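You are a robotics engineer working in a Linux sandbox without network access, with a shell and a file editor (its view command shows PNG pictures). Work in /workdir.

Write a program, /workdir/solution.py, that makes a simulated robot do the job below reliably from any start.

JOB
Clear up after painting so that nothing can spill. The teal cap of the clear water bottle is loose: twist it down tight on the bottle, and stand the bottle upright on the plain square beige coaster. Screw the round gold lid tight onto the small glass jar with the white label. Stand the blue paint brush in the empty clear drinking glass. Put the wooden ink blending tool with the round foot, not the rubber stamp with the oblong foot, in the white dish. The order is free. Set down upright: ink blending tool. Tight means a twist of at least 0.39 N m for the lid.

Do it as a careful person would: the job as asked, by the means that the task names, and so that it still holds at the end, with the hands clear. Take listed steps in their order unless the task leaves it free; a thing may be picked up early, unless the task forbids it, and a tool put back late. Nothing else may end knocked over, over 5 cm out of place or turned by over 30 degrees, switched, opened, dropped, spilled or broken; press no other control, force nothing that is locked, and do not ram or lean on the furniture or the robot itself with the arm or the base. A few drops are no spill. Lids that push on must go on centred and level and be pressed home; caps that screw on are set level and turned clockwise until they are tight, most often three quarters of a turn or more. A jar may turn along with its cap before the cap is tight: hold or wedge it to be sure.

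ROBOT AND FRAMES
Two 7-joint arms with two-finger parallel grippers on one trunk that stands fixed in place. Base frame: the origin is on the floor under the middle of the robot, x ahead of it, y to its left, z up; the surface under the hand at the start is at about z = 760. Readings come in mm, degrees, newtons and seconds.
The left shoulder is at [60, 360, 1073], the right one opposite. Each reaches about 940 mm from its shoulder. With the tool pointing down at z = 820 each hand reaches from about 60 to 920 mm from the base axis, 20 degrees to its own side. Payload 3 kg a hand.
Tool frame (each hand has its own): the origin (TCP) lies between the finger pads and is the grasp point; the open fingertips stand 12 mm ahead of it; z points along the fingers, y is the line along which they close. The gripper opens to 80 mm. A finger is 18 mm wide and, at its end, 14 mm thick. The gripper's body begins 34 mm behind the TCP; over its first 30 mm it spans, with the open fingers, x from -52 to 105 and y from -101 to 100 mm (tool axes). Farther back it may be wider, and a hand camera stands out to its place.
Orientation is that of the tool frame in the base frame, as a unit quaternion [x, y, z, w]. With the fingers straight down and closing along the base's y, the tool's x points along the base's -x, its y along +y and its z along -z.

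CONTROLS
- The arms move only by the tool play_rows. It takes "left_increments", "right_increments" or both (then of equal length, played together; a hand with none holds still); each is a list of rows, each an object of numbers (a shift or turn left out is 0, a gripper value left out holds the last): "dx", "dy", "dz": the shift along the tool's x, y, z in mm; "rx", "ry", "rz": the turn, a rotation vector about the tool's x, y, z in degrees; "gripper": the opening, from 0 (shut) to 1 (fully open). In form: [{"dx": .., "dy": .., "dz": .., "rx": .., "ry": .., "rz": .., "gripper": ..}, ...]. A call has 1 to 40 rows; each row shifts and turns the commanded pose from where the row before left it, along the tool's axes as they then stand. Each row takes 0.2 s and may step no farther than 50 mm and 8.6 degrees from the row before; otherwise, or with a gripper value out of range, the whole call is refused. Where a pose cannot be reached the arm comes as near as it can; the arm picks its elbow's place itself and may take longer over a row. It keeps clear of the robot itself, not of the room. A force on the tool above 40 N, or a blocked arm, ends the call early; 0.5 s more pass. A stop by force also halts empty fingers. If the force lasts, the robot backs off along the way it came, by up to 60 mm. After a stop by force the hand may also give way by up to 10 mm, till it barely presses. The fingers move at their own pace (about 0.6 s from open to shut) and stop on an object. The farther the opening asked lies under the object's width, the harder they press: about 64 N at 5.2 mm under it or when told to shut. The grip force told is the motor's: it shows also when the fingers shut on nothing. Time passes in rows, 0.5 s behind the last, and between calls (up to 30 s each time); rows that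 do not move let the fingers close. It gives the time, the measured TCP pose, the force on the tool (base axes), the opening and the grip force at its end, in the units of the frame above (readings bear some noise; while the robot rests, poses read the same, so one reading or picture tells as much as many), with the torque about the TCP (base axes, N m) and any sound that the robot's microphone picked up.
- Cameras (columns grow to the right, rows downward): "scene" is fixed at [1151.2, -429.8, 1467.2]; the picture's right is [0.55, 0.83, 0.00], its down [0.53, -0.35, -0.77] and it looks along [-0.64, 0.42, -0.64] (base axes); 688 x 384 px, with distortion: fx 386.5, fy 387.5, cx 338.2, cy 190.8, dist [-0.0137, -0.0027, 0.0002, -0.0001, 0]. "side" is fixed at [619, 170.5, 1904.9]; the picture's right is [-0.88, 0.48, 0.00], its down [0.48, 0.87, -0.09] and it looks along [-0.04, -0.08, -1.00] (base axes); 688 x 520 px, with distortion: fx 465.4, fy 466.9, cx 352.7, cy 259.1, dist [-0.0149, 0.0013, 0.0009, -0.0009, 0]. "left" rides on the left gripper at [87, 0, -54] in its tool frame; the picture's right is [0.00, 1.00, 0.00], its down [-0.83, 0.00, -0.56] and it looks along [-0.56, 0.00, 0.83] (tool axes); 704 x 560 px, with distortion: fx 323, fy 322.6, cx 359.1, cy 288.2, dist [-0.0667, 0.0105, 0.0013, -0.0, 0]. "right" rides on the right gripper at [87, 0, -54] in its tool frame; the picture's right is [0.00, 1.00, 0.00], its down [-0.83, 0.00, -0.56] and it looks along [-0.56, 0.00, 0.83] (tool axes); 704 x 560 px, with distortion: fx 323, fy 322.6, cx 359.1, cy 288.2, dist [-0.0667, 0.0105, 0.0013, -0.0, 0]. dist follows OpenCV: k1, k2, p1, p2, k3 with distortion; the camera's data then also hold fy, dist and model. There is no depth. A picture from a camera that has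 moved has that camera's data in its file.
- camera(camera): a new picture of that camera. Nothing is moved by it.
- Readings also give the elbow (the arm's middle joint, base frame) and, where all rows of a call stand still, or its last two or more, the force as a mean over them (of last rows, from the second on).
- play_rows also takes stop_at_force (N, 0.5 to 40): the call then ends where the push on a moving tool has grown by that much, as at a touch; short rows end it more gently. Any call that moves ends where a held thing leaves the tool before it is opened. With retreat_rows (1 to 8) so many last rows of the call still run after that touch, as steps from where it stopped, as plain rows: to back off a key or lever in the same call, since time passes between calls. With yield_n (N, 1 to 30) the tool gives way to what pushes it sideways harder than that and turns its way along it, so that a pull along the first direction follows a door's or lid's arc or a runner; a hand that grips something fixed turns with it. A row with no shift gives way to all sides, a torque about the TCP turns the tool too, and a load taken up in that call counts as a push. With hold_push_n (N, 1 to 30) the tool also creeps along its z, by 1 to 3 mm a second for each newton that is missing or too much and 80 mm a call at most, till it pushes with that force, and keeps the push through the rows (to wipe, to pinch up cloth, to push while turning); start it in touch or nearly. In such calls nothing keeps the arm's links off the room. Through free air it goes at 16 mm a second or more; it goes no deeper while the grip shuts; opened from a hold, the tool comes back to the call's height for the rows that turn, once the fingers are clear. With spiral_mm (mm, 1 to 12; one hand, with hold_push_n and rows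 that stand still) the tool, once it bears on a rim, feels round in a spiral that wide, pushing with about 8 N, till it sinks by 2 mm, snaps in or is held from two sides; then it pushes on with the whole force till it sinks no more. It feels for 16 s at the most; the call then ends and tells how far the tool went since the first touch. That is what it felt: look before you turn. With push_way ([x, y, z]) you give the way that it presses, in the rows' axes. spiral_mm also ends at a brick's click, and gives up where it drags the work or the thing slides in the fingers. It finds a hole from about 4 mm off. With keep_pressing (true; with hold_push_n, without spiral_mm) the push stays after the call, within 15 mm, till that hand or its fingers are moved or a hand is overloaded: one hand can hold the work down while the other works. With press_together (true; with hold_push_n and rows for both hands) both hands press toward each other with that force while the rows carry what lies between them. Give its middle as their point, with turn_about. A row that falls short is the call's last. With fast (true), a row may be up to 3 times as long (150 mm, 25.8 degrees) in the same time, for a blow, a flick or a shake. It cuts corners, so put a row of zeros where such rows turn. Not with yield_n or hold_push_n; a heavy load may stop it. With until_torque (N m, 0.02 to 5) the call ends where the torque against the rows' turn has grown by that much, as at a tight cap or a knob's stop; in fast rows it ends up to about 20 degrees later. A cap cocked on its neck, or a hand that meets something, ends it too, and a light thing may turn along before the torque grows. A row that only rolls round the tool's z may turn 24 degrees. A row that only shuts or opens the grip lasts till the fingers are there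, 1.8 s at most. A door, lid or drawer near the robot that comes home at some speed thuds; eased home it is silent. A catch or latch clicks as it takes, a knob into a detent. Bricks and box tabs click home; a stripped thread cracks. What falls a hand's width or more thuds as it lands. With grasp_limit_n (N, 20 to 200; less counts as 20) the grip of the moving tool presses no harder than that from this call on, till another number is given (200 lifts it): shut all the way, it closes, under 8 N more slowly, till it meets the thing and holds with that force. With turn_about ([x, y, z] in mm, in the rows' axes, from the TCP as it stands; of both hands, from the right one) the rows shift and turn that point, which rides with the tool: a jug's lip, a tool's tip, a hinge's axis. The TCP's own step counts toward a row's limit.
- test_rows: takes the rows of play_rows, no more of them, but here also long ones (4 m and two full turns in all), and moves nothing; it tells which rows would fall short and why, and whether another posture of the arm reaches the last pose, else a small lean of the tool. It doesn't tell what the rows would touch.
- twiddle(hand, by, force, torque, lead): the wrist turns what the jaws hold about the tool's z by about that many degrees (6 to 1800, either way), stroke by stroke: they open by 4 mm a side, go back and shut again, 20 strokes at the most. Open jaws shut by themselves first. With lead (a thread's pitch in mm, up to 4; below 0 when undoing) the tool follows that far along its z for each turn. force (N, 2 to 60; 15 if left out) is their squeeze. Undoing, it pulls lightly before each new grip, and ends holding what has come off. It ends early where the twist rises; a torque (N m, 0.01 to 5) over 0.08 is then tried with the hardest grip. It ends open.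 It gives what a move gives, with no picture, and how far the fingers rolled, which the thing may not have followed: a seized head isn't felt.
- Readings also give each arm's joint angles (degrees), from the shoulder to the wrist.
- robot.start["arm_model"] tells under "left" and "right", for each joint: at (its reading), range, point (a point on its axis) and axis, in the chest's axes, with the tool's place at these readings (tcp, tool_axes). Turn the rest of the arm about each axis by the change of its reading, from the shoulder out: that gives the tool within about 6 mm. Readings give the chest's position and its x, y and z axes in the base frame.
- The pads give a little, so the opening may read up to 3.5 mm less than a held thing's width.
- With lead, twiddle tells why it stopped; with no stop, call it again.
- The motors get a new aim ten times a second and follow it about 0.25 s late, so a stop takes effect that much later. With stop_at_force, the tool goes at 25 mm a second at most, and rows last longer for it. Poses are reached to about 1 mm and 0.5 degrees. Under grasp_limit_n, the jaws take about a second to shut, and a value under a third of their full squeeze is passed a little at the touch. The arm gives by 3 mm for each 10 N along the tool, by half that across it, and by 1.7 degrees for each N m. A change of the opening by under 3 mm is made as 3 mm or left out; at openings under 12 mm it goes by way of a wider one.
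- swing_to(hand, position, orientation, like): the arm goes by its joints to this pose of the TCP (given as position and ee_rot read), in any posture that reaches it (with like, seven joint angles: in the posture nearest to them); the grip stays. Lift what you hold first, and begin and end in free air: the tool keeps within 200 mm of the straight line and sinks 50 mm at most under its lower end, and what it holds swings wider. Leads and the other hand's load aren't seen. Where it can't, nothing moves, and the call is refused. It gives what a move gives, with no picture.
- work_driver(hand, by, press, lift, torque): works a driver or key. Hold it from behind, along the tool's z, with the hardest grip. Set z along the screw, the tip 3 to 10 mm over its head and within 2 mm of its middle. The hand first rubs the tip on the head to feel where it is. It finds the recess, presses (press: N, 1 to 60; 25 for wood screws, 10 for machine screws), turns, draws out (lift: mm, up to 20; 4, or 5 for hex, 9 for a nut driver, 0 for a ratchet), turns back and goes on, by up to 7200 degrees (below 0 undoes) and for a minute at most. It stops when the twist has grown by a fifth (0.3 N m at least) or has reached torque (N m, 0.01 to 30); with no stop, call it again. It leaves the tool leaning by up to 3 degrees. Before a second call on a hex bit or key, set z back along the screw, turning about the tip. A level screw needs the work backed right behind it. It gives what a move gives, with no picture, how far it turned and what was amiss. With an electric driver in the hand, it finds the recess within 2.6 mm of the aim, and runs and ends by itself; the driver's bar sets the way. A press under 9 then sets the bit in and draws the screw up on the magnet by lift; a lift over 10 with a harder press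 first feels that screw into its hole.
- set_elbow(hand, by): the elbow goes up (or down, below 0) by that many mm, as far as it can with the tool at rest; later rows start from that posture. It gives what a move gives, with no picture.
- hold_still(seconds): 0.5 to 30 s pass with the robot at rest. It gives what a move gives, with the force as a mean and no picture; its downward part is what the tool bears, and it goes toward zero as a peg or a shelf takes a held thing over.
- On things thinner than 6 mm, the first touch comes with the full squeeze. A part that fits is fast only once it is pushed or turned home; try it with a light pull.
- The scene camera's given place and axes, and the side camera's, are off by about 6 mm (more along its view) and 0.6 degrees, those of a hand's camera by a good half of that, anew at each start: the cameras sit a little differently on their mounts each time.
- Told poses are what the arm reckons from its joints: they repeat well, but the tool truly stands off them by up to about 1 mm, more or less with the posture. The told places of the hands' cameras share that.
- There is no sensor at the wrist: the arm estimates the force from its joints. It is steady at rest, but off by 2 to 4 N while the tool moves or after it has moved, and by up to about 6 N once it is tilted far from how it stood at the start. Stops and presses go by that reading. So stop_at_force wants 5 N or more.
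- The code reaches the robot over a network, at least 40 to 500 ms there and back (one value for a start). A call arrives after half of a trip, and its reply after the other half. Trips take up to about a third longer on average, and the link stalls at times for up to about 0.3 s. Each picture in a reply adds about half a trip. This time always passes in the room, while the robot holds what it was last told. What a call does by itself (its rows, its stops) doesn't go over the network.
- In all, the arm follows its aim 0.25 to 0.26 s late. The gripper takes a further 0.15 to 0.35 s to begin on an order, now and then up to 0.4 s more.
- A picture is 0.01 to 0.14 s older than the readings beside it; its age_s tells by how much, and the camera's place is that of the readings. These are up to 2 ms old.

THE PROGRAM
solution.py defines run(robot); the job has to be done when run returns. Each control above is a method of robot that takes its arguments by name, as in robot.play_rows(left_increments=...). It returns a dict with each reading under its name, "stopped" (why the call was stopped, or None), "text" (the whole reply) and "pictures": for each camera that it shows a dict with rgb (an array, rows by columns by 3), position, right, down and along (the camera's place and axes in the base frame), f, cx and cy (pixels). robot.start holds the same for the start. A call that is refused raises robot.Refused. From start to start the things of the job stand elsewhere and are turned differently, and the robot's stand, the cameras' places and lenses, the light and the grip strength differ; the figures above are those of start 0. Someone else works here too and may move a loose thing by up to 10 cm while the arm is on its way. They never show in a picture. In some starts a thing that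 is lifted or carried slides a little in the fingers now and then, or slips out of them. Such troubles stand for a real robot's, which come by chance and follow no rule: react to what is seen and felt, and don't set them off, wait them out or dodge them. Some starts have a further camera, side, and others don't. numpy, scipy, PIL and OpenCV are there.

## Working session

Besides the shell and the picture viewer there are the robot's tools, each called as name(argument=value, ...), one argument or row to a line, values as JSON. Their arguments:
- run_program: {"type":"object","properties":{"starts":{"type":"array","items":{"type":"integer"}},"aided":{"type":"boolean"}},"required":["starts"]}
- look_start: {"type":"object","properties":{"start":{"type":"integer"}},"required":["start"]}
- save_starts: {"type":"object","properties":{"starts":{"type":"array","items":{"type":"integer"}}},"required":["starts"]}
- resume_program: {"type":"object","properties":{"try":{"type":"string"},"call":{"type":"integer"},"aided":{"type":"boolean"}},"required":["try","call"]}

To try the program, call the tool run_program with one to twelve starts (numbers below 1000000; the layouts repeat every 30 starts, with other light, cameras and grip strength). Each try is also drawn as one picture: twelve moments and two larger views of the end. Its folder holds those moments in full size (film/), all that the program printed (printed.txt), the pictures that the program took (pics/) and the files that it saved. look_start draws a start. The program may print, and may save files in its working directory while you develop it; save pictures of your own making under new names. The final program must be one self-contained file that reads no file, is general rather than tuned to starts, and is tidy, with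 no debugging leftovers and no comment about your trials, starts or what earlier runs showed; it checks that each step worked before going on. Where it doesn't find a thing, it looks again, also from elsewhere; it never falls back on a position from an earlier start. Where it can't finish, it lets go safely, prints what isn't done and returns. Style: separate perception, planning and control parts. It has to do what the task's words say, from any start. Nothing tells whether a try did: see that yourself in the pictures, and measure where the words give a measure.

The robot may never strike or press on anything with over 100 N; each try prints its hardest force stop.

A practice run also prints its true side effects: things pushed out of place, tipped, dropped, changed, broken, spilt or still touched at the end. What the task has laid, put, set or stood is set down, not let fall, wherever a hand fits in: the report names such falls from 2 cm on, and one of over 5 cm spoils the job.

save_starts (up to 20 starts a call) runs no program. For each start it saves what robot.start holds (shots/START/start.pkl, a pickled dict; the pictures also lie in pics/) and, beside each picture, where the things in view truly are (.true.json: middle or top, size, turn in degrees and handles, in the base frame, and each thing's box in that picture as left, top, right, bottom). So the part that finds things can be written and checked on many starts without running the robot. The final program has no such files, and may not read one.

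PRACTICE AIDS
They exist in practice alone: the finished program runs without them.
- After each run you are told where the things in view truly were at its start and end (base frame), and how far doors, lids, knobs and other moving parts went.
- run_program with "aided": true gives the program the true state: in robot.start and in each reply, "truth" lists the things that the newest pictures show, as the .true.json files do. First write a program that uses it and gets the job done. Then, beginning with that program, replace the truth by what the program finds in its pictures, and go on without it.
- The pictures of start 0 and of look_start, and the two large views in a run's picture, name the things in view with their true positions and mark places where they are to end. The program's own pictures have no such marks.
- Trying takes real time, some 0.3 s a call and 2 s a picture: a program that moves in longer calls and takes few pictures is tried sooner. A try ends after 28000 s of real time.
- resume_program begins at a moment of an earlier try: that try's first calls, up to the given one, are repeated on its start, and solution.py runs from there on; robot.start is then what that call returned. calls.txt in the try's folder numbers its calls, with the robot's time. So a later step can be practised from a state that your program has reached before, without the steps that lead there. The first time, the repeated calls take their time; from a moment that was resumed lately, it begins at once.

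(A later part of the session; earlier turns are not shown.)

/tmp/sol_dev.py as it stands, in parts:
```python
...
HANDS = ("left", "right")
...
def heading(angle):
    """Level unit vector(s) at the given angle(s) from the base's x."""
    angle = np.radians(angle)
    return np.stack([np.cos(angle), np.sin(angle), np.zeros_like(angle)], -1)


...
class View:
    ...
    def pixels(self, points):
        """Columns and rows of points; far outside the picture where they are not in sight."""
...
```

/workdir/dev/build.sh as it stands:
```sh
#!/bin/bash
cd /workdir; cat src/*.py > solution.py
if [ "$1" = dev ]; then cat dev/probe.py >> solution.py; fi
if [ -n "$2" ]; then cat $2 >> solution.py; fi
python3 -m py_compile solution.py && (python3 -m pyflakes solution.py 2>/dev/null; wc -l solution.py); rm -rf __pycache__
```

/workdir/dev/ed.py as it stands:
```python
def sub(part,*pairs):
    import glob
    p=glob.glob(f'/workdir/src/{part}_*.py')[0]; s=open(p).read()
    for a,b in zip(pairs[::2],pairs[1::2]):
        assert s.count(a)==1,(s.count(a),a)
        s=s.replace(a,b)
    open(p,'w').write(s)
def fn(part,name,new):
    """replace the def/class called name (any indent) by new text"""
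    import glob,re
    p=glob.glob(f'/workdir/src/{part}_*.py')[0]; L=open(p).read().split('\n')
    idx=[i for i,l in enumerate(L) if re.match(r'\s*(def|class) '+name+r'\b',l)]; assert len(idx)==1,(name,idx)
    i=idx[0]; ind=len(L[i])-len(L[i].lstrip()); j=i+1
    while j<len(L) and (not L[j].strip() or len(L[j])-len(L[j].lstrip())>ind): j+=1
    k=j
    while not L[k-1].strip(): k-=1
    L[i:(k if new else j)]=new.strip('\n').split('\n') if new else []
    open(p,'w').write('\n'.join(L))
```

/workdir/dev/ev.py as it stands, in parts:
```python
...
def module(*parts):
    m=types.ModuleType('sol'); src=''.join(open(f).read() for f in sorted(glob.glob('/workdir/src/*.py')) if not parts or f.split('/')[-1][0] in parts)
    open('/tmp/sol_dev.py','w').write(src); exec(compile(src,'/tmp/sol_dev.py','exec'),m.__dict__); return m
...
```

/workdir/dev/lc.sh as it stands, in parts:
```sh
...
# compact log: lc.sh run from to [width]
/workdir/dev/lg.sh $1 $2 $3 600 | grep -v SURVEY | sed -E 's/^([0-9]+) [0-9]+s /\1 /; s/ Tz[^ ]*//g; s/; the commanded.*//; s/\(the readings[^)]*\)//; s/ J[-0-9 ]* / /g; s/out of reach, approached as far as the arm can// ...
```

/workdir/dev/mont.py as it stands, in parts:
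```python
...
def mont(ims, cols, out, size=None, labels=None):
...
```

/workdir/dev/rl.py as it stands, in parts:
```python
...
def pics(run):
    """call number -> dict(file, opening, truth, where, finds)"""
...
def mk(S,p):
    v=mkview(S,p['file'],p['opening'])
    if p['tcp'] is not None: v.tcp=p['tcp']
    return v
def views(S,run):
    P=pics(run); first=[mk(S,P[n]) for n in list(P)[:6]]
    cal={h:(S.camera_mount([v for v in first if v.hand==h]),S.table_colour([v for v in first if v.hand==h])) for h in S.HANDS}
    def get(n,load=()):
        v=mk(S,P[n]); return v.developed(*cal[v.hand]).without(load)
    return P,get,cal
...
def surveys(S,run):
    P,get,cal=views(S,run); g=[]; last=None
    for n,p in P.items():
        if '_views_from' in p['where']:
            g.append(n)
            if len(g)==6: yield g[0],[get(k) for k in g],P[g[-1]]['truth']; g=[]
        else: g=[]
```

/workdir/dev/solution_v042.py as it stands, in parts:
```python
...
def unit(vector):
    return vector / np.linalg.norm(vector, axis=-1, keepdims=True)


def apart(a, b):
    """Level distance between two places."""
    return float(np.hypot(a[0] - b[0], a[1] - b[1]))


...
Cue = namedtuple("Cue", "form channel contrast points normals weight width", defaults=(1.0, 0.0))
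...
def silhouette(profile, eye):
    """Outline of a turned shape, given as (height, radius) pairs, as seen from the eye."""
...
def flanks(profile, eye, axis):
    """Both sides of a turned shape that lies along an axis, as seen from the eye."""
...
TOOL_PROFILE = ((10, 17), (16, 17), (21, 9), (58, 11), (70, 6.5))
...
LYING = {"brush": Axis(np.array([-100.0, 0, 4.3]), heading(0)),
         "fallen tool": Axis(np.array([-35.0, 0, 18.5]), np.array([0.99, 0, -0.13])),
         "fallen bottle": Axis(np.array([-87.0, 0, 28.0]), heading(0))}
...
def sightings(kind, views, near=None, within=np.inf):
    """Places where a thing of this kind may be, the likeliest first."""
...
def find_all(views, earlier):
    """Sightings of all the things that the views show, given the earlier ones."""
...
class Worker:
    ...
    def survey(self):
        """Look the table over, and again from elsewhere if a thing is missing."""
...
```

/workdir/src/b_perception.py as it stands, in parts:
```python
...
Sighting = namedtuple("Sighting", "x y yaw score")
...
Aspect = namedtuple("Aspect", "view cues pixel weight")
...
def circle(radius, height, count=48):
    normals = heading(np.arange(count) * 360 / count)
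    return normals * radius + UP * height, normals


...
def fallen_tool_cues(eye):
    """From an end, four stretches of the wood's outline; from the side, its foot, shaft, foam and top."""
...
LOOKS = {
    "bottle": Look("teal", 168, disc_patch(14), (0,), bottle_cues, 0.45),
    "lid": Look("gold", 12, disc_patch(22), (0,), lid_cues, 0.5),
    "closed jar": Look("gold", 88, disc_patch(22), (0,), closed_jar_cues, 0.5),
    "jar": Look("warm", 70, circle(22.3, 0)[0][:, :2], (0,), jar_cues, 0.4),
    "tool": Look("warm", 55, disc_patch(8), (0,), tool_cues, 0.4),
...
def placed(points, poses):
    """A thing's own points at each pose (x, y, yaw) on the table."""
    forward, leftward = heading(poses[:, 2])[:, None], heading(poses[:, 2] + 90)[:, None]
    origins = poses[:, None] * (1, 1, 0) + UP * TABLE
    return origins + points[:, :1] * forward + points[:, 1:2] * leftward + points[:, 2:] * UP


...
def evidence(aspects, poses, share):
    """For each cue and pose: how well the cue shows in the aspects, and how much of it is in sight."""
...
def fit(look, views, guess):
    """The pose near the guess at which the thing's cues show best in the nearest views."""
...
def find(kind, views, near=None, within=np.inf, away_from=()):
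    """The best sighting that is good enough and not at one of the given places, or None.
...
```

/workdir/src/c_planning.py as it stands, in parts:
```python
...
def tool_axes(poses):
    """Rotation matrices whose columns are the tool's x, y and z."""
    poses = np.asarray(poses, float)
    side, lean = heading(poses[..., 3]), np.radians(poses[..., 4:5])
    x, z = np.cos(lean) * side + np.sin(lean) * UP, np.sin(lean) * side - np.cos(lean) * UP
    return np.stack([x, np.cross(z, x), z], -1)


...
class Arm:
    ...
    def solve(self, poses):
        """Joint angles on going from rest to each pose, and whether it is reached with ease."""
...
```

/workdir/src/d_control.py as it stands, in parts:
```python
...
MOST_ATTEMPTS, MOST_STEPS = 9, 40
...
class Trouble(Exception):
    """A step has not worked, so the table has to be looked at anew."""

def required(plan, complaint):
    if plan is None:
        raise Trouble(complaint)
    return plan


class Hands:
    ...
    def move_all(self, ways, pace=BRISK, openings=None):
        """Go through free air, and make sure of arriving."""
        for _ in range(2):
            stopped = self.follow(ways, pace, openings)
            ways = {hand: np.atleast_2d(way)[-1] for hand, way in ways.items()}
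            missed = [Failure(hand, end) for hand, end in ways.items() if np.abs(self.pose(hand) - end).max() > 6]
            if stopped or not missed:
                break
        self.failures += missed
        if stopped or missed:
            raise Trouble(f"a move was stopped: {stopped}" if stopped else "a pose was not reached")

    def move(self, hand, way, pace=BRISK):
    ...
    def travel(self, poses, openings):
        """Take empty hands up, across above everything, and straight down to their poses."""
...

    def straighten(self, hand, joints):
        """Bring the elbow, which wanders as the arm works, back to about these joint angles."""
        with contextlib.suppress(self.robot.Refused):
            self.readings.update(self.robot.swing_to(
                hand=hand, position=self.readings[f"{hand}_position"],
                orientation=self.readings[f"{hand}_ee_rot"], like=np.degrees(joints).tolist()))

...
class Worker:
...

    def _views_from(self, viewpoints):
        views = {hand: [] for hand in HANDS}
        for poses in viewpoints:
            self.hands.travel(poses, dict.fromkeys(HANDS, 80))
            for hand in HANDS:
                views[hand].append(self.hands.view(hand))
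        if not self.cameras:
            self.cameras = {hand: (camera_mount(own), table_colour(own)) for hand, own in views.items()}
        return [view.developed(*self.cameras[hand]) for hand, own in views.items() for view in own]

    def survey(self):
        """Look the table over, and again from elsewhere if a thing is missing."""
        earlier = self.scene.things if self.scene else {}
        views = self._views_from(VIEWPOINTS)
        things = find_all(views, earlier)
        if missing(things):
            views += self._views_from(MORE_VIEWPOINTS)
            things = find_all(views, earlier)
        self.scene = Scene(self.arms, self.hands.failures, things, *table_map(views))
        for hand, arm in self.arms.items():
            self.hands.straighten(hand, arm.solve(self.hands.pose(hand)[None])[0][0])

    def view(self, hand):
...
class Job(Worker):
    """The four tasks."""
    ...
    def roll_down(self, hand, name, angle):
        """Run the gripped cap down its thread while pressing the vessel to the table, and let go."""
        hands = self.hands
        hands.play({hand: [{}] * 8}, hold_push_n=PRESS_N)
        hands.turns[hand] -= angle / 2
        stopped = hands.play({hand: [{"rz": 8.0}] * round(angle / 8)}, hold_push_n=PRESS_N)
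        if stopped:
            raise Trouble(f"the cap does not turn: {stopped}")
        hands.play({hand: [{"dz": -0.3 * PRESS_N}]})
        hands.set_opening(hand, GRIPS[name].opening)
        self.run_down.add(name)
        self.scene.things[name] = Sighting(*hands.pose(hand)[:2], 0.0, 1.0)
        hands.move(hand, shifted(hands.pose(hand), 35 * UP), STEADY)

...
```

```bash
cd /workdir && cp dev/solution_v042.py solution.py; F='s/chipboard divider[-0-9]*([^)]*)//g; s/ Tz[^ ]*//g; s/ F[-0-9]* [-0-9]* [-0-9]*//g; s/SURVEY.*\(stamp\)/SURVEY \1/'; L=runs/047_start7/log.txt; tail -n 36 $L | grep -v "None" | sed "$F" | cut -c1-260 | head -26; echo; grep "FIND fallen\|SURVEY\|TROUBLE\|travel.approach" runs/047_start19/log.txt | sed "$F" | cut -c1-150 | head -24; for s in 1 3 12; do grep SURVEY runs/047_start$s/log.txt | sed 's/.*\(dish([^)]*)\).*stamp([^)]*)/\1/' | head -5; done
```

```text
61 152s travel.approach  L[707.0 -23.7 837.9|45 -15] o47.9 
62 0s take_lying.hover CAM 
  FIND fallen tool 693.2 -38.7 43.8 s0.55 
63 156s take_lying.approach  L[708.0 -24.7 775.4|44 -15] o47.9 J14 67 23 61 -8 60 -107 
64 159s take_lying.squeeze  L[708.1 -24.6 775.5|44 -15] o19.9 tool(692 -41 774 -49 98)
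65 161s carry.move  L[708.5 -24.9 787.5|44 -15] o19.9 tool(692 -41 786 -49 98)
66 162s carry.move  L[707.4 -24.5 823.0|44 -15] o19.9 tool(691 -41 822 -49 98)
67 167s carry.move  L[654.8 -249.7 851.6|350 82] o19.9 J71 70 -33 66 -98 35 -35 tool(659 -251 829 -72 1)
68 170s set_down.lower  L[656.6 -248.8 825.8|350 83] o19.9 tool(661 -250 803 -72 2)
69 173s lower.feel_down  L[656.0 -249.2 818.1|350 83] o19.9 J70 74 -32 62 -98 36 -34 tool(660 -251 795 -72 1) !! TOUCH
70 174s lower.feel_down  L[656.2 -249.1 818.1|350 82] o19.9 tool(660 -250 795 -72 2) !! TOUCH
71 176s set_down.set_opening  L[656.1 -249.0 817.9|350 82] o47.9 tool(660 -251 795 -72 0)
72 178s set_down.move  L[655.7 -249.2 852.5|350 82] o47.9 
  TROUBLE the tool had fallen over
73 180s rise.move  L[655.6 -250.2 1051.1|350 82] o47.9 
74 183s _views_from.travel  L[645.4 -119.9 1076.6|56 59] o79.8 J61 66 -26 29 -34 101 -81 R[445.4 -514.9 1121.9|180 6] o80.1 J-3 -23 -16 133 -8 75 -15  !! left hand out of reach, approached as far as the arm can: row 11 (row 11: the arm is stretched; short by 1
75 184s _views_from.travel  L[643.6 -116.6 1075.6|57 58] o79.8 J60 68 -27 25 -32 103 -81 R[455.5 -506.9 1122.9|180 6] o80.1 J-2 -21 -16 131 -8 75 -14  !! left hand out of reach, approached as far as the arm can: row 2 (row 2: the arm is stretched; short by 8.0
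  TROUBLE a pose was not reached
76 185s _views_from.travel  L[642.5 -112.6 1074.5|58 58] o79.8 J60 68 -27 25 -31 104 -80 R[466.2 -499.2 1122.7|180 7] o80.1 J-1 -19 -15 129 -7 76 -13  !! left hand out of reach, approached as far as the arm can: row 2 (row 2: the arm is stretched; short by 8.0
77 186s _views_from.travel  L[640.0 -107.3 1074.8|60 57] o79.8 J66 68 -47 30 -13 102 -82 R[475.5 -492.9 1122.7|180 7] o80.1 J-1 -18 -14 128 -6 76 -12  !! left hand out of reach, approached as far as the arm can: row 2 (row 2: the arm is stretched; short by 7.0
  TROUBLE a pose was not reached
78 187s _views_from.travel  L[640.2 -106.3 1074.9|61 57] o79.8 J65 69 -47 28 -13 103 -82 R[478.7 -489.9 1123.3|180 8] o80.1 J-0 -17 -14 127 -6 77 -12  !! left hand out of reach, approached as far as the arm can: row 1 (row 1: the arm is stretched; short by 3.0
79 188s _views_from.travel  L[639.9 -104.0 1075.1|61 56] o79.8 J64 69 -47 28 -12 104 -82 R[482.3 -488.4 1122.8|180 8] o80.1 J-0 -16 -14 127 -6 77 -12  !! left hand out of reach, approached as far as the arm can: row 1 (row 1: the arm is stretched; short by 3.0
  TROUBLE a pose was not reached
80 189s _views_from.travel  L[638.0 -99.1 1074.6|63 56] o79.8 J68 70 -56 31 -4 103 -83 R[490.8 -481.0 1122.5|180 8] o80.1 J0 -15 -14 126 -6 77 -11  !! left hand out of reach, approached as far as the arm can: row 2 (row 2: the arm is stretched; short by 7.0 mm
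81 190s _views_from.travel  L[636.5 -93.6 1073.7|64 55] o79.8 J66 70 -56 29 -3 105 -82 R[500.3 -475.1 1122.7|180 8] o80.1 J0 -14 -13 124 -5 77 -11  !! left hand out of reach, approached as far as the arm can: row 2 (row 2: the arm is stretched; short by 7.0 mm

  SURVEY stamp(838 -40 s0.52 e1.8) tool(572 -54 s0.84 e2.0) 8s
13 31s travel.approach  R[571.3 -54.2 880.7|160 -30] o46.0 J29 21 3 124 -60 28 104 
  SURVEY stamp(837 -40 s0.51 e3.2) fallen tool(672 -243 s0.64) 10s
36 89s travel.approach  R[673.6 -249.1 834.9|254 -0] o47.2 J-1 33 12 110 -10 38 -57 
  FIND fallen tool 672.4 -236.3 281.0 s0.40 
  TROUBLE the fallen tool is not seen clearly where it was
  SURVEY stamp(837 -40 s0.53 e3.0) fallen tool(672 -243 s0.63) 11s
51 127s travel.approach  R[673.6 -249.7 834.7|254 0] o47.2 J-2 33 13 110 -12 38 -56 
  FIND fallen tool 672.7 -230.7 80.5 s0.40 
  TROUBLE the fallen tool is not seen clearly where it was
  SURVEY stamp(837 -40 s0.49 e2.7) fallen tool(672 -243 s0.63) 11s
66 165s travel.approach  R[674.7 -249.8 834.9|255 0] o47.2 J-3 33 14 110 -12 38 -56 
  FIND fallen tool 672.5 -231.3 79.2 s0.40 
  TROUBLE the fallen tool is not seen clearly where it was
  SURVEY stamp(837 -41 s0.53 e2.8) fallen tool(672 -242 s0.65) 12s
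81 204s travel.approach  R[673.9 -249.5 834.6|254 -0] o48.0 J-4 33 14 110 -13 38 -56 
  FIND fallen tool None 
  TROUBLE the fallen tool is not seen clearly where it was
  SURVEY stamp(836 -41 s0.49 e4.2) fallen tool(672 -242 s0.65) 10s
96 243s travel.approach  R[673.3 -248.6 835.3|254 0] o46.8 J-2 33 13 111 -12 38 -56 
  FIND fallen tool 673.9 -239.6 285.1 s0.46 
  TROUBLE the tool had fallen over
  SURVEY stamp(837 -41 s0.51 e3.5) fallen tool(595 -71 s0.79) 11s
120 307s travel.approach  L[573.7 -76.3 838.7|197 -28] o48.0 J38 37 6 105 -53 35 102 
dish(514 263 s0.82 e1.1) tool(598 -124 s0.83 e0.8) 8s
dish(514 263 s0.85 e0.8) 13s
dish(513 263 s0.87 e1.4) fallen tool(524 298 s0.44) 13s
dish(514 263 s0.86 e0.6) 11s
dish(513 263 s0.86 e1.3) fallen tool(524 298 s0.43) 13s
dish(542 242 s0.81 e4.4) tool(566 -157 s0.77 e3.6) 8s
dish(543 241 s0.88 e4.6) fallen tool(562 220 s0.44) 13s
dish(543 241 s0.87 e4.5) fallen tool(562 220 s0.44) 12s
dish(543 242 s0.88 e4.4) fallen tool(562 219 s0.43) 10s
dish(543 242 s0.88 e4.4) fallen tool(562 221 s0.42) 11s
dish(636 253 s0.74 e2.8) tool(783 6 s0.84 e1.4) 8s
dish(636 253 s0.82 e3.0) fallen tool(631 217 s0.45) 11s
dish(636 253 s0.82 e2.9) fallen tool(631 217 s0.46) 13s
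dish(636 253 s0.82 e3.1) fallen tool(631 218 s0.46) 12s
dish(636 253 s0.81 e3.0) fallen tool(631 217 s0.46) 10s
```

```bash
cd /workdir && cat > /tmp/m.py <<'E'
import sys; sys.path.insert(0,'/workdir/dev')
from rl import *
S=module('a','b'); ims=[]; lab=[]
def crop(p,t,r=70):
    v=mk(S,p); u,w=v.pixels(np.array([t[:3]])); u,w=int(u[0]),int(w[0])
    return np.pad(v.picture['rgb'],((r,r),(r,r),(0,0)))[w:w+2*r,u:u+2*r]
for s in (1,3,12):
    P=pics('047_start%d'%s); ns=[n for n in P if 'left' in P[n]['file'] and P[n]['truth']['tool'][4]>50][:2]
    for n in ns: ims.append(crop(P[n],P[n]['truth']['dish'])); lab.append('%d/%d'%(s,n))
P=pics('047_start19')
for n in [n for n in P if 'take_lying' in P[n]['where']][:6]: ims.append(crop(P[n],P[n]['truth']['tool'],170)); lab.append('19/%d'%n)
mont(ims,4,'/tmp/a.png',(330,330),lab)
E
python3 /tmp/m.py
```

```text
(no output)
```

View /tmp/a.png

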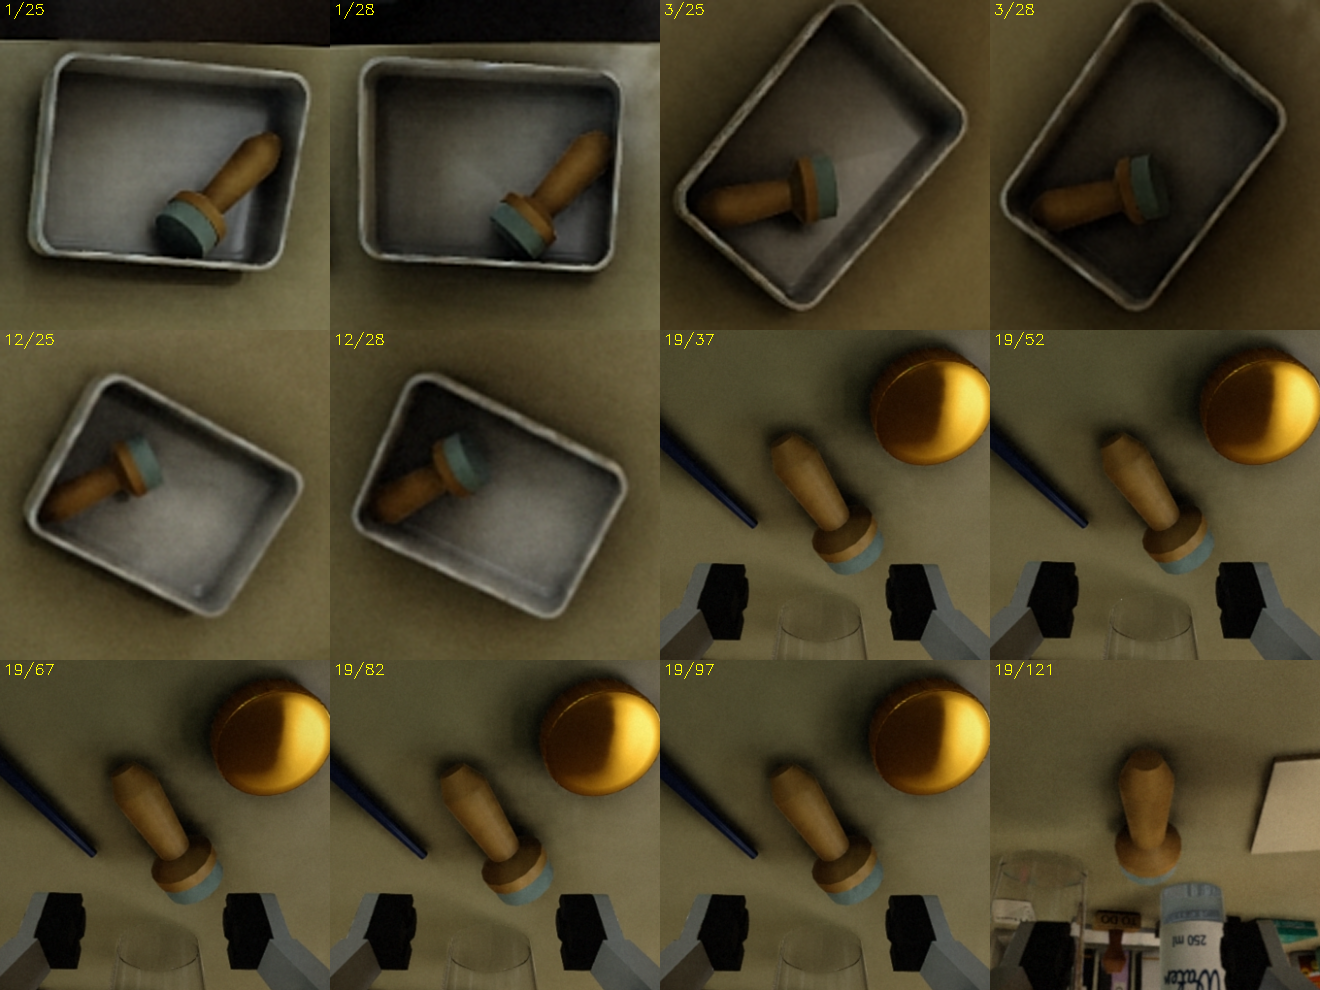

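```bash
cd /workdir && sed -n 196,229p src/b_perception.py; sed -n 258,279p src/b_perception.py; sed -n 317,331p src/b_perception.py; sed -n 340,436p src/b_perception.py; grep -n "def developed" -A24 src/b_perception.py
```

```text
    crossings = eye[:2] + rays[:, None, :2] * ((heights - eye[2]) / rays[:, 2:])[..., None]
    outer = (np.linalg.norm(crossings, axis=-1) > radii - 0.05).all(1)
    return points[outer], normals[outer]


def flanks(profile, eye, axis):
    """Both sides of a turned shape that lies along an axis, as seen from the eye."""
    known = np.array(profile, float)
    heights = np.linspace(known[0, 0], known[-1, 0], 20)[:, None]
    middles, radii = axis.foot + heights * axis.way, np.interp(heights, *known.T)
    across = unit(np.cross(axis.way, middles - eye))
    return np.vstack([middles + radii * across, middles - radii * across]), np.vstack([across, -across])


def stroke(start, end, height, count):
    """A line along a thing's own x, with normals across it."""
    points = np.linspace((start, 0, height), (end, 0, height), count)
    return points, np.tile(heading(90), (count, 1))


def disc_patch(radius):
    points = combinations(*[np.arange(-radius, radius + 1, 2)] * 2)
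    return points[np.hypot(*points.T) <= radius]


def box_patch(length, width):
    return combinations(np.arange(-length / 2, length / 2 + 1, 2), np.arange(-width / 2, width / 2 + 1, 2))


def frame_patch(length, width):
    points = box_patch(length, width)
    return points[(np.abs(points) > (length / 2 - 1.5, width / 2 - 1.5)).any(1)]



def jar_cues(eye):
    return [Cue("ridge", "warm", 0.4, *circle(22.3, 70), width=2.0)]


def tool_cues(eye):
    return [Cue("step", "warm", 0.4, *silhouette(TOOL_PROFILE, eye))]


def fallen_tool_cues(eye):
    """From an end, four stretches of the wood's outline; from the side, its foot, shaft, foam and top."""
    axis = LYING["fallen tool"]
    if abs(unit(eye) @ axis.way) > 0.55:
        frame = np.array([np.cross(heading(90), axis.way), heading(90), axis.way])
        outline = np.array(silhouette(TOOL_PROFILE, frame @ (eye - axis.foot))) @ frame
        return [Cue("step", "warm", 0.4, axis.foot + points, normals)
                for points, normals in np.array_split(outline, 4, 1)]
    return [Cue("step", "warm", 0.4, *flanks(TOOL_PROFILE[:2], eye, axis)),
            Cue("step", "warm", 0.4, *flanks(TOOL_PROFILE[2:], eye, axis), weight=2.0),
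            Cue("step", "blue", 0.2, *flanks(((1, 17), (7, 17)), eye, axis), width=1.0),
            Cue("step", "warm", 0.4, (axis.foot + 72 * axis.way)[None], axis.way[None], width=1.0)]

LOOKS = {
    "bottle": Look("teal", 168, disc_patch(14), (0,), bottle_cues, 0.45),
    "lid": Look("gold", 12, disc_patch(22), (0,), lid_cues, 0.5),
    "closed jar": Look("gold", 88, disc_patch(22), (0,), closed_jar_cues, 0.5),
    "jar": Look("warm", 70, circle(22.3, 0)[0][:, :2], (0,), jar_cues, 0.4),
    "tool": Look("warm", 55, disc_patch(8), (0,), tool_cues, 0.4),
    "stamp": Look("warm", 14, box_patch(48, 28), range(0, 180, 15), stamp_cues, 0.3),
    "glass": Look("groove", 99.5, circle(34.3, 0, 120)[0][:, :2], (0,), glass_cues, 0.4),
    "coaster": Look("border", 4, frame_patch(90, 90), range(0, 90, 5), coaster_cues, 0.55, 0.6),
    "dish": Look("crest", 32, frame_patch(127, 92), range(0, 180, 4), dish_cues, 0.4),
    "brush": Look("navy", 4, stroke(-96, 46, 0, 72)[0][:, :2], range(0, 360, 3), brush_cues, 0.5),
    "fallen tool": Look("warm", 18, box_patch(56, 16) + (4, 0), range(0, 180, 12), fallen_tool_cues, 0.42),
    "fallen bottle": Look("pale", 28, box_patch(130, 46) - (20, 0), range(0, 180, 6), fallen_bottle_cues, 0.5, 0.6),
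}

def cue_response(view, cue, place, reach):
    """How well each point of a cue shows, up to 1; `place` takes own points into the room."""
    inner, outer = (view.sample(cue.channel, place(cue.points + way * (reach + cue.width) * cue.normals))
                    for way in (-1, 1))
    if cue.form == "step":
        return np.tanh((inner - outer) / cue.contrast)
    middle = view.sample(cue.channel, place(cue.points))
    if cue.form == "ridge":
        return np.tanh((middle - np.maximum(inner, outer)) / cue.contrast).clip(-0.2)
    deeper = view.sample(cue.channel, place(cue.points - (reach + 8) * cue.normals))
    change = np.maximum(np.abs(inner - outer), inner - middle)
    return np.tanh(change / cue.contrast) * np.exp(-np.abs(inner - deeper) / cue.contrast / 2)


def evidence(aspects, poses, share):
    """For each cue and pose: how well the cue shows in the aspects, and how much of it is in sight."""
    total = 0.0
    for view, cues, pixel, weight in aspects:
        reach = max(4 * share, 1.5 * pixel)
        responses = [cue_response(view, cue, lambda points: placed(points, poses), reach) for cue in cues]
        total = total + weight * np.array([[np.nan_to_num(response).mean(1) for response in responses],
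                                           [np.isfinite(response).mean(1) for response in responses]])
    return total


def fit(look, views, guess):
    """The pose near the guess at which the thing's cues show best in the nearest views."""
    foot = np.array([guess[0], guess[1], TABLE])
    axes = np.array([heading(guess[2]), heading(guess[2] + 90), UP])
    middle, enough = foot + UP * look.height, 0.55 * min(len(views), 2)
    views = [view for view in views if np.isfinite(view.sample("light", middle + look.patch @ axes[:2])).any()]
    pixels = [np.linalg.norm(view.eye - middle) / view.picture["f"] for view in views]
    aspects = [Aspect(views[i], look.cues(axes @ (views[i].eye - foot)), pixels[i], (min(pixels) / pixels[i]) ** 2)
               for i in np.argsort(pixels)[:4]]
    if not aspects:
        return Sighting(*guess, 0.0)
    weights = np.array([cue.weight for cue in aspects[0].cues])
    steps = np.array([2.5, 2.5, 0 if len(look.yaws) == 1 else look.yaws[1] / 3])

    def score(sums, shown):
        worst = np.where(shown > 0.4, sums / np.maximum(shown, 0.4), 0.7).min(0)
        mean = weights @ sums / np.maximum(weights @ shown, enough * weights.sum())
        return mean - look.strictness * np.maximum(mean - worst, 0)

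    def improved(aspects, pose, scale, rounds):
        return climb(lambda poses, share: score(*evidence(aspects, poses, scale * share)), pose, scale * steps, rounds)

    # The two cameras disagree by a few millimetres, so each makes the fine fit by itself.
    rough = improved(aspects, improved(aspects, guess, 1.0, 1), 1.0, 1)
    cameras = list(filter(None, ([aspect for aspect in aspects if aspect.view.hand == hand] for hand in HANDS)))
    poses = [improved(own, rough, 0.5, 4) for own in cameras]
    found = np.array([evidence(own, pose[None], 0.4) for own, pose in zip(cameras, poses)])
    trust = (found[:, 0, :, 0] @ weights).clip(1e-3)
    return Sighting(*np.average(poses, 0, trust), float(score(*found.sum(0))[0]))


def guesses(look, views, bounds, count):
    """The poses within the bounds at which the thing's mark covers its patch best.

    It counts against a pose if the mark also shows inside a ring, or beside an oblong patch.
    """
    radii = np.linalg.norm(look.patch, axis=1)
    cell, half = 2.0, int(radii.max() / 2) + 7
    grid = level_grid([(low - half * cell, high + half * cell) for low, high in bounds], cell, look.height)
    marks = mean_seen(np.array([view.sample(look.mark, grid) for view in views]), 0, 0.5).astype(np.float32)
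    cover, yaws = np.full_like(marks, -1.0), np.zeros_like(marks)
    for yaw in look.yaws:
        cells = np.rint(placed(np.pad(look.patch, ((0, 0), (0, 1))), np.array([[0, 0, yaw]]))[0, :, :2] / cell)
        kernel = np.zeros((2 * half + 1,) * 2, np.float32)
        kernel[tuple(cells.astype(int).T + half)] = 1
        kernel /= kernel.sum()
        if radii.min() > 10:
            hollow = np.zeros_like(kernel)
            hollow[tuple(np.rint(0.75 * cells).astype(int).T + half)] = 1
            kernel -= 0.7 * hollow / hollow.sum()
        elif len(look.yaws) > 1:
            halo = np.abs(ndimage.distance_transform_edt(kernel == 0) - 5) < 1
            kernel -= 0.9 * halo / halo.sum()
        trial = cv2.filter2D(marks, -1, kernel)
        yaws[trial > cover] = yaw
        cover = np.maximum(cover, trial)
    grid, yaws, cover = (part[half:-half, half:-half] for part in (grid, yaws, cv2.GaussianBlur(cover, (0, 0), 0.8)))
    found = []
    for _ in range(count):
        i, j = np.unravel_index(np.argmax(cover), cover.shape)
        if cover[i, j] < 0.06:
            break
        found.append((grid[i, j, 0], grid[i, j, 1], float(yaws[i, j])))
        cover[max(i - 7, 0):i + 8, max(j - 7, 0):j + 8] = 0
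    return found


def sightings(kind, views, near=None, within=np.inf):
    """Places where a thing of this kind may be, the likeliest first."""
    look = LOOKS[kind]
    bounds = AREA if near is None else [(near[axis] - within, near[axis] + within) for axis in (0, 1)]
    poses = guesses(look, views, bounds, 8)
75:    def developed(self, mount, table_colour):
76-        """The view with the camera's place and colour cast corrected, and the hand blanked out."""
77-        light, red, blue = (self.channels[name] * CHANNEL_STEP for name in ("light", "red", "blue"))
78-        red, blue = red - table_colour[0], blue - table_colour[1]
79-        lit = ramp(light + np.maximum(np.abs(red), np.abs(blue)) / 2, 2.7, 3.2)
80-        smooth = cv2.GaussianBlur(light, (0, 0), 1.0)
81-        slope = np.hypot(*np.gradient(smooth))
82-        groove = cv2.morphologyEx(light, cv2.MORPH_BLACKHAT, np.ones((9, 9), np.uint8))
83-        crest = cv2.morphologyEx(light, cv2.MORPH_TOPHAT, np.ones((13, 13), np.uint8))
84-        gold = ramp(-blue, 0.1, 1.0) * ramp(red, -0.2, 0.0) * lit
85-        view = copy.copy(self)
86-        view.eye = self.eye + self.axes @ mount
87-        view.channels = packed(
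88-            light=light, dark=-light, red=red, blue=blue,
89-            teal=ramp(-red, 0.3, 1.1) * ramp(blue, -0.2, 0.0) * lit,
90-            gold=cv2.morphologyEx(gold, cv2.MORPH_CLOSE, np.ones((1, 5), np.uint8)),
91-            warm=ramp(red - 0.3 * blue, 0.0, 0.5) * ramp(-blue, -0.1, 0.05) * lit,
92-            navy=ramp(blue - red, 0.3, 0.8) * ramp(blue, 0.4, 0.6),
93-            pale=ramp(blue, 0.1, 0.3) * lit,
94-            groove=ramp(groove, 0.06, 0.3) * lit,
95-            crest=ramp(crest, 0.06, 0.3) * lit,
96-            bare=(np.abs(red - 0.04) < 0.16) & (np.abs(blue + 0.15) < 0.28) & (light > 3.4) & (slope < 0.06),
97-            bulky=(np.abs(red) > 0.55) | (blue < -0.6) | (light < 3.2),
98-            border=ramp(slope, 0.015, 0.06))
99-        half = self.opening / 2
```

```bash
cd /workdir && sed -n 183,199p src/b_perception.py; cat > /tmp/m.py <<'E'
import sys; sys.path.insert(0,'/workdir/dev')
from rl import *
import cv2
S=module('a','b'); ims=[]; lab=[]
for run,n,pose,sup in (('047_start19',37,(674,-240,284),0),('045_start269',277,(648,-42,101),0),('046_start269',87,(664,-62,242),0),('047_start12',25,(632,217,0),4)):
    P,get,cal=views(S,run); v=get(n)
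    if sup: pose=S.find('fallen tool',[get(k) for k in (25,28,31)],S.Sighting(*pose,1),20)[:3]
    foot=np.array([*pose[:2],760]); ax=np.array([S.heading(pose[2]),S.heading(pose[2]+90),S.UP]); cues=S.fallen_tool_cues(ax@(v.eye-foot))
    px=np.linalg.norm(v.eye-foot)/323
    print(run,n,np.round(S.evidence([S.Aspect(v,cues,px,1)],np.array([pose],float),0.4)[...,0],2).tolist(),np.round(S.fit(S.LOOKS['fallen tool'],[v],pose),2),[len(c.points) for c in cues])
    u,w=v.pixels(foot[None]+(0,0,14)); u,w=int(u[0]),int(w[0]); r=int(45/px); k=330/(2*r)
    for im in (v.picture['rgb'],np.dstack([(v.channels['warm']*S.CHANNEL_STEP*255).astype(np.uint8)]*3)):
        c=cv2.resize(im[w-r:w+r,u-r:u+r],(330,330))
        for cue,col in zip(cues,((255,0,0),(0,255,0),(0,128,255),(255,0,255))):
            for a,b in zip(*v.pixels(S.placed(cue.points,np.array([pose],float))[0])): cv2.circle(c,(int((a-u+r+.5)*k),int((b-w+r+.5)*k)),1,col,-1)
        ims.append(c); lab.append(n)
mont(ims,4,'/tmp/a.png',(330,330),lab)
E
python3 /tmp/m.py
```

```text
        along = np.linspace(corner - span / 2, span / 2 - corner, 12)[:, None]
        normals = np.tile(heading(angle), (12, 1))
        sides.append((normals * reach / 2 + along * heading(angle + 90) + UP * height, normals))
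    return sides


def silhouette(profile, eye):
    """Outline of a turned shape, given as (height, radius) pairs, as seen from the eye."""
    known = np.array(profile, float)
    heights = np.linspace(known[0, 0], known[-1, 0], int(np.ptp(known[:, 0]) / 3) + 2)
    radii = np.interp(heights, *known.T)
    points, normals = (np.vstack(part) for part in zip(*map(circle, radii, heights)))
    rays = points - eye
    crossings = eye[:2] + rays[:, None, :2] * ((heights - eye[2]) / rays[:, 2:])[..., None]
    outer = (np.linalg.norm(crossings, axis=-1) > radii - 0.05).all(1)
    return points[outer], normals[outer]

047_start19 37 [[0.94, 0.9, -0.43, 0.88], [1.0, 1.0, 1.0, 1.0]] [ 6.7384e+02 -2.3812e+02  2.8625e+02  5.2000e-01] [40, 40, 40, 1]
045_start269 277 [[0.86, 0.93, -0.52, 0.94], [1.0, 1.0, 1.0, 1.0]] [ 6.4722e+02 -4.6220e+01  1.1025e+02  4.1000e-01] [40, 40, 40, 1]
046_start269 87 [[0.93, 0.81, -0.34, 0.79], [1.0, 1.0, 1.0, 1.0]] [ 6.6822e+02 -5.5120e+01  2.4575e+02  3.3000e-01] [40, 40, 40, 1]
047_start12 25 [[0.71, 0.75, -0.15, 0.4], [1.0, 1.0, 1.0, 1.0]] [6.3028e+02 2.2002e+02 3.0200e+02 4.0000e-01] [40, 40, 40, 1]
```

View /tmp/a.png

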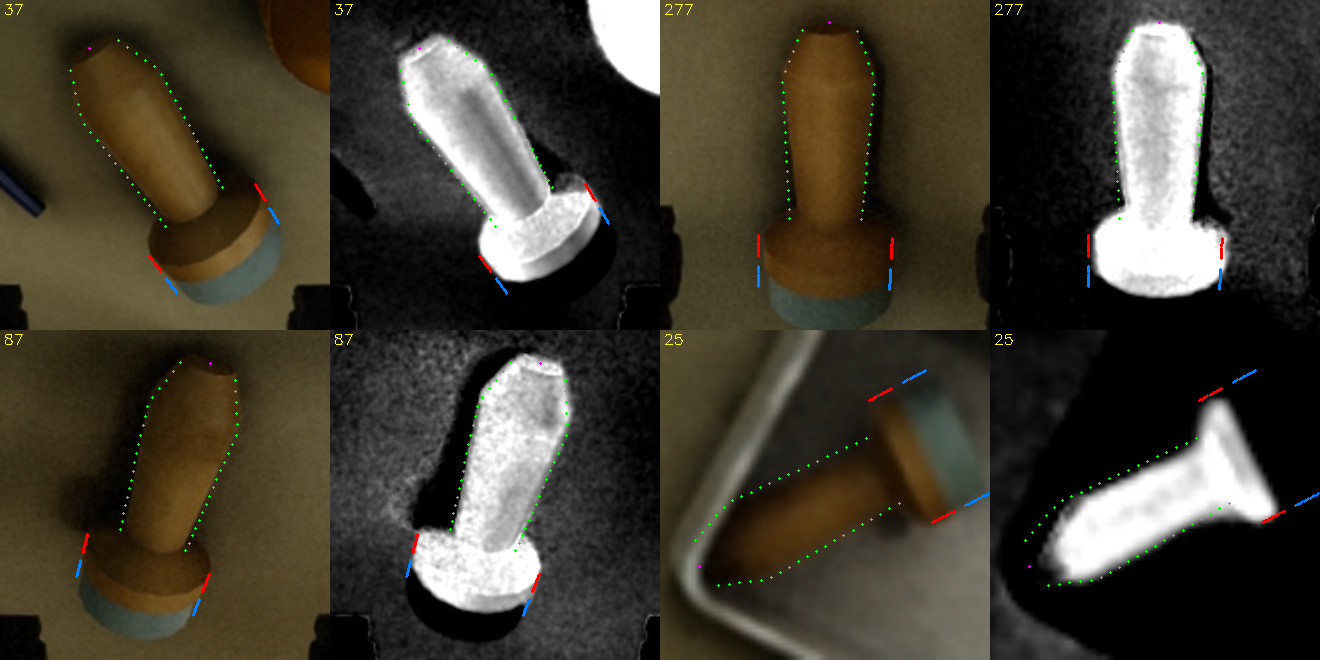

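```bash
cd /workdir && python3 - <<'E'
import sys; sys.path.insert(0,'dev')
from ed import *
fn('b','fallen_tool_cues','''
def fallen_tool_cues(eye):
    """From an end, four stretches of the wood's outline; from the side, its foot, its shaft and its two ends."""
    axis = LYING["fallen tool"]
    frame = np.array([np.cross(heading(90), axis.way), heading(90), axis.way])
    if abs(unit(eye) @ axis.way) > 0.55:
        outline = np.array(silhouette(TOOL_PROFILE, frame @ (eye - axis.foot))) @ frame
        return [Cue("step", "warm", 0.4, axis.foot + points, normals)
                for points, normals in np.array_split(outline, 4, 1)]
    seam, outward = np.array(circle(17, 10)) @ frame
    return [Cue("step", "warm", 0.4, *flanks(TOOL_PROFILE[:2], eye, axis)),
            Cue("step", "warm", 0.4, *flanks(TOOL_PROFILE[2:], eye, axis), weight=2.0),
            Cue("step", "warm", 0.4, axis.foot + seam[outward @ unit(eye) > 0.45], -axis.way),
            Cue("step", "warm", 0.4, (axis.foot + 72 * axis.way)[None], axis.way, width=1.0)]
''')
E
cat > dev/tft.py <<'E'
import sys,types; sys.path.insert(0,'/workdir/dev')
from rl import *
S=module('a','b'); O=types.ModuleType('old'); exec(compile(open('dev/solution_v042.py').read(),'old','exec'),O.__dict__)
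N='fallen tool'
def show(f,t): return '%.2f e%.1f y%.0f'%(f.score,S.apart(f,t),f.yaw%360) if f else 'None'
if sys.argv[1]=='true':
  for run in ['045_start269','046_start269']+['047_start%d'%s for s in (1,3,5,7,9,12,15,19)]:
    P,get,cal=views(S,run); last=None; out=[]
    for n,V,T in surveys(S,run):
        t=T['tool']
        if t[4]>50 and t!=last:
            last=t; out.append('S '+' > '.join(show(M.find(N,V,S.Sighting(*t[:2],0,1),40),t) for M in (O,S)))
    for n,p in P.items():
        t=p['truth']['tool']
        if 'take_lying' in p['where'] and t[4]>50 and S.apart(p['tcp'],t)<40:
            v=get(n); out.append('H '+' > '.join(show(M.find(N,[v],S.Sighting(*t[:2],0,1),20),t) for M in (O,S)))
    print(run,' | '.join(out),flush=True)
else:
  for d in sorted(glob.glob('runs/03[1289]_start*')+glob.glob('runs/04[013]_start*')):
    V,cal=survey(S,d); F=O.find_all(V,{}); others=[F[k] for k in ('jar','lid','stamp') if k in F]
    b=[max([f for f in M.sightings(N,V) if all(S.apart(f,o)>28 for o in others)]+[S.Sighting(0,0,0,0)],key=lambda f:f.score) for M in (O,S)]
    print(d.split('start')[1],'%.2f'%(F['tool'].score if 'tool' in F else 0),'%.2f %.2f'%(b[0].score,b[1].score),min(F,key=lambda k:S.apart(F[k],b[1])),flush=True)
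E
export OMP_NUM_THREADS=1; (python3 dev/tft.py false > /tmp/b1.txt 2>&1 &) ; timeout 570 python3 dev/tft.py true
```

```text
045_start269 S 0.78 e4.2 y226 > 0.75 e4.1 y227 | S 0.75 e0.8 y102 > 0.82 e0.7 y102 | S 0.81 e1.5 y192 > 0.80 e1.8 y191 | H 0.72 e0.7 y226 > 0.92 e2.1 y226 | H 0.44 e1.5 y102 > 0.96 e1.3 y102 | H 0.42 e1.6 y104 > 0.96 e1.0 y102 | H 0.86 e1.5 y192 > 0.86 e1.5 y192
046_start269 S 0.79 e2.6 y174 > 0.79 e2.7 y174 | S 0.66 e3.3 y243 > 0.68 e4.1 y243 | H 0.75 e2.5 y174 > 0.58 e0.8 y171 | H 0.82 e3.6 y232 > 0.72 e1.9 y233 | H 0.78 e0.9 y223 > 0.91 e2.2 y224 | H 0.83 e1.5 y310 > 0.86 e0.7 y310 | H 0.76 e0.3 y289 > 0.93 e2.2 y289 | H 0.46 e6.0 y234 > 0.88 e2.3 y242 | H 0.34 e16.8 y57 > 0.93 e2.0 y241 | H 0.92 e2.9 y298 > 0.76 e1.5 y297 | H 0.75 e1.9 y338 > 0.93 e2.5 y339 | H 0.92 e3.6 y260 > 0.88 e2.4 y260 | H 0.91 e1.6 y228 > 0.86 e0.8 y228 | H 0.68 e0.9 y298 > 0.94 e2.4 y297
047_start1 S None > 0.68 e2.4 y133
047_start3 S 0.45 e0.5 y278 > 0.62 e2.8 y280
047_start5 S 0.49 e2.3 y68 > 0.51 e2.8 y68 | H 0.62 e3.6 y69 > 0.62 e3.6 y69
047_start7 S 0.60 e0.2 y42 > 0.61 e0.5 y43 | S 0.61 e2.0 y45 > 0.59 e2.0 y43 | H 0.43 e0.9 y44 > 0.43 e0.9 y44 | H 0.54 e2.0 y44 > 0.54 e2.0 y44
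047_start9 S 0.67 e3.2 y268 > 0.70 e3.3 y268 | S 0.83 e1.1 y341 > 0.90 e1.0 y341 | H 0.52 e1.7 y268 > 0.52 e1.7 y268 | H 0.78 e3.4 y340 > 0.78 e3.4 y340
047_start12 S 0.45 e1.0 y300 > 0.58 e1.4 y298
047_start15 S 0.80 e0.7 y101 > 0.87 e1.4 y100 | H 0.66 e2.7 y98 > 0.66 e2.7 y98
047_start19 S 0.64 e3.3 y285 > 0.65 e3.4 y284 | S 0.79 e3.5 y197 > 0.80 e3.8 y197 | S 0.64 e3.0 y249 > 0.67 e3.2 y249 | S 0.74 e2.3 y111 > 0.80 e3.0 y112 | H 0.37 e6.8 y131 > 0.91 e1.8 y284 | H 0.39 e9.3 y79 > 0.92 e1.8 y284 | H 0.40 e9.3 y80 > 0.91 e1.9 y284 | H 0.35 e9.9 y80 > 0.91 e1.8 y284 | H 0.41 e9.1 y81 > 0.90 e1.8 y284 | H 0.89 e2.4 y197 > 0.89 e2.4 y197 | H 0.32 e12.6 y220 > 0.32 e12.6 y220 | H 0.76 e0.3 y113 > 0.76 e0.3 y113
```

```bash
cd /workdir && while pgrep -f "tft.py false" >/dev/null && [ $SECONDS -lt 540 ]; do sleep 10; done; python3 - <<'E'
import sys; sys.path.insert(0,'dev')
from ed import *
fn('d','straighten','''
    def swing(self, hand, pose, joints):
        """Go to a pose by the joints, in the posture nearest to these angles, if the arm can."""
        with contextlib.suppress(self.robot.Refused):
            self.readings.update(self.robot.swing_to(
                hand=hand, position=pose[:3].tolist(), like=np.degrees(joints).tolist(),
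                orientation=Rotation.from_matrix(tool_axes(pose)).as_quat().tolist()))
            self.turns[hand] = pose[3]
''')
sub('d','''def required(plan, complaint):''','''class OutOfReach(Trouble):
    """An arm has not got to its pose, though nothing was in its way."""


def required(plan, complaint):''',
'''        if stopped or missed:
            raise Trouble(f"a move was stopped: {stopped}" if stopped else "a pose was not reached")
''','''        if stopped:
            raise Trouble(f"a move was stopped: {stopped}")
        if missed:
            raise OutOfReach("a pose was not reached")
''',
'''    def _views_from(self, viewpoints):
        views = {hand: [] for hand in HANDS}
        for poses in viewpoints:
            self.hands.travel(poses, dict.fromkeys(HANDS, 80))
''','''    def straighten(self, poses):
        """Bring the arms, whose elbows wander as they work, to these poses in their plain posture."""
        for hand, pose in poses.items():
            pose = np.array(pose, float)
            self.hands.swing(hand, pose, self.arms[hand].solve(pose[None])[0][0])

    def _views_from(self, viewpoints):
        views = {hand: [] for hand in HANDS}
        for poses in viewpoints:
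            try:
                self.hands.travel(poses, dict.fromkeys(HANDS, 80))
            except OutOfReach:
                self.straighten(poses)
                raise
''','''        for hand, arm in self.arms.items():
            self.hands.straighten(hand, arm.solve(self.hands.pose(hand)[None])[0][0])
''','''        self.straighten({hand: self.hands.pose(hand) for hand in HANDS})
''')
E
wc -l /tmp/b1.txt; sort -k2 -n /tmp/b1.txt | head -8; echo; sort -k4 -n -r /tmp/b1.txt | head -8; F='s/chipboard divider[-0-9]*([^)]*)//g; s/ Tz[^ ]*//g; s/ F[-0-9]* [-0-9]* [-0-9]*//g; s/ J[-0-9 ]*/ /g; s/SURVEY.*\(stamp\)/SURVEY \1/'; n=$(grep -n "left the tool" runs/047_start19/log.txt | head -1 | cut -d: -f1); tail -n +$n runs/047_start19/log.txt | grep -v "_views_from\|straighten\|None" | sed "$F" | cut -c1-170 | head -14; awk '$2>178 && $2<184' runs/047_start7/calls.txt
```

```text
9 /tmp/b1.txt
215 0.81 0.31 0.35 tool
210 0.82 0.29 0.39 dish
211 0.83 0.25 0.27 tool
213 0.84 0.26 0.31 tool
212 0.85 0.29 0.34 tool
217 0.85 0.32 0.32 tool
214 0.86 0.28 0.33 tool
216 0.87 0.26 0.32 tool

210 0.82 0.29 0.39 dish
218 0.90 0.34 0.35 tool
215 0.81 0.31 0.35 tool
212 0.85 0.29 0.34 tool
214 0.86 0.28 0.33 tool
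217 0.85 0.32 0.32 tool
216 0.87 0.26 0.32 tool
213 0.84 0.26 0.31 tool
126 323s carry.move  L[569.4 -95.0 851.4|270 69] o13.3 tool(541 -176 775 -11 95) !! stopped in row 24 (left hand): the held thing left the tool; the commanded pose is now
  TROUBLE a move was stopped: stopped in row 24 (left hand): the held thing left the tool; the commanded pose is now the measured one
127 324s _run.let_go  L[569.5 -94.8 851.2|270 69] o0.0 tool(540 -177 774 -7 98)
128 325s let_go.set_opening  L[569.5 -94.8 851.2|270 69] o16.0 
129 327s rise.move  L[569.4 -94.9 1044.5|270 69] o16.0 
  SURVEY stamp(837 -40 s0.53 e2.6) fallen tool(537 -178 s0.64) 11s
141 362s hover.travel  L[330.7 601.4 1119.3|180 -0] o80.0 R[535.2 -185.4 1024.0|54 -28] o48.0 
142 371s travel.approach  R[534.8 -184.7 838.7|54 -28] o48.0 
143 0s take_lying.hover CAM 
  FIND fallen tool 541.3 -178.2 249.2 s0.40 
144 375s take_lying.approach  R[538.8 -184.4 775.5|54 -28] o48.0 
145 377s take_lying.squeeze  R[538.8 -184.5 775.5|54 -28] o18.7 tool(543 -180 775 -27 97)
146 380s carry.move  R[538.1 -184.0 787.5|54 -28] o18.7 tool(542 -180 787 -27 97)
147 382s carry.move  R[539.4 -184.7 889.3|55 -28] o18.7 tool(543 -180 889 -27 97)
73 179.9 s play_rows
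74 182.8 s play_rows
75 183.9 s play_rows
```

```bash
cd /workdir && cat > dev/x_tool.py <<'E'
MOST_ATTEMPTS=9; MOST_STEPS=8
_open=Job.open_tasks
Job.open_tasks=lambda s:{k:v for k,v in _open(s).items() if 'tool' in k}
E
dev/build.sh dev dev/x_tool.py; sleep 60; wc -l /tmp/b1.txt
```

```text
1852 solution.py
15 /tmp/b1.txt
```

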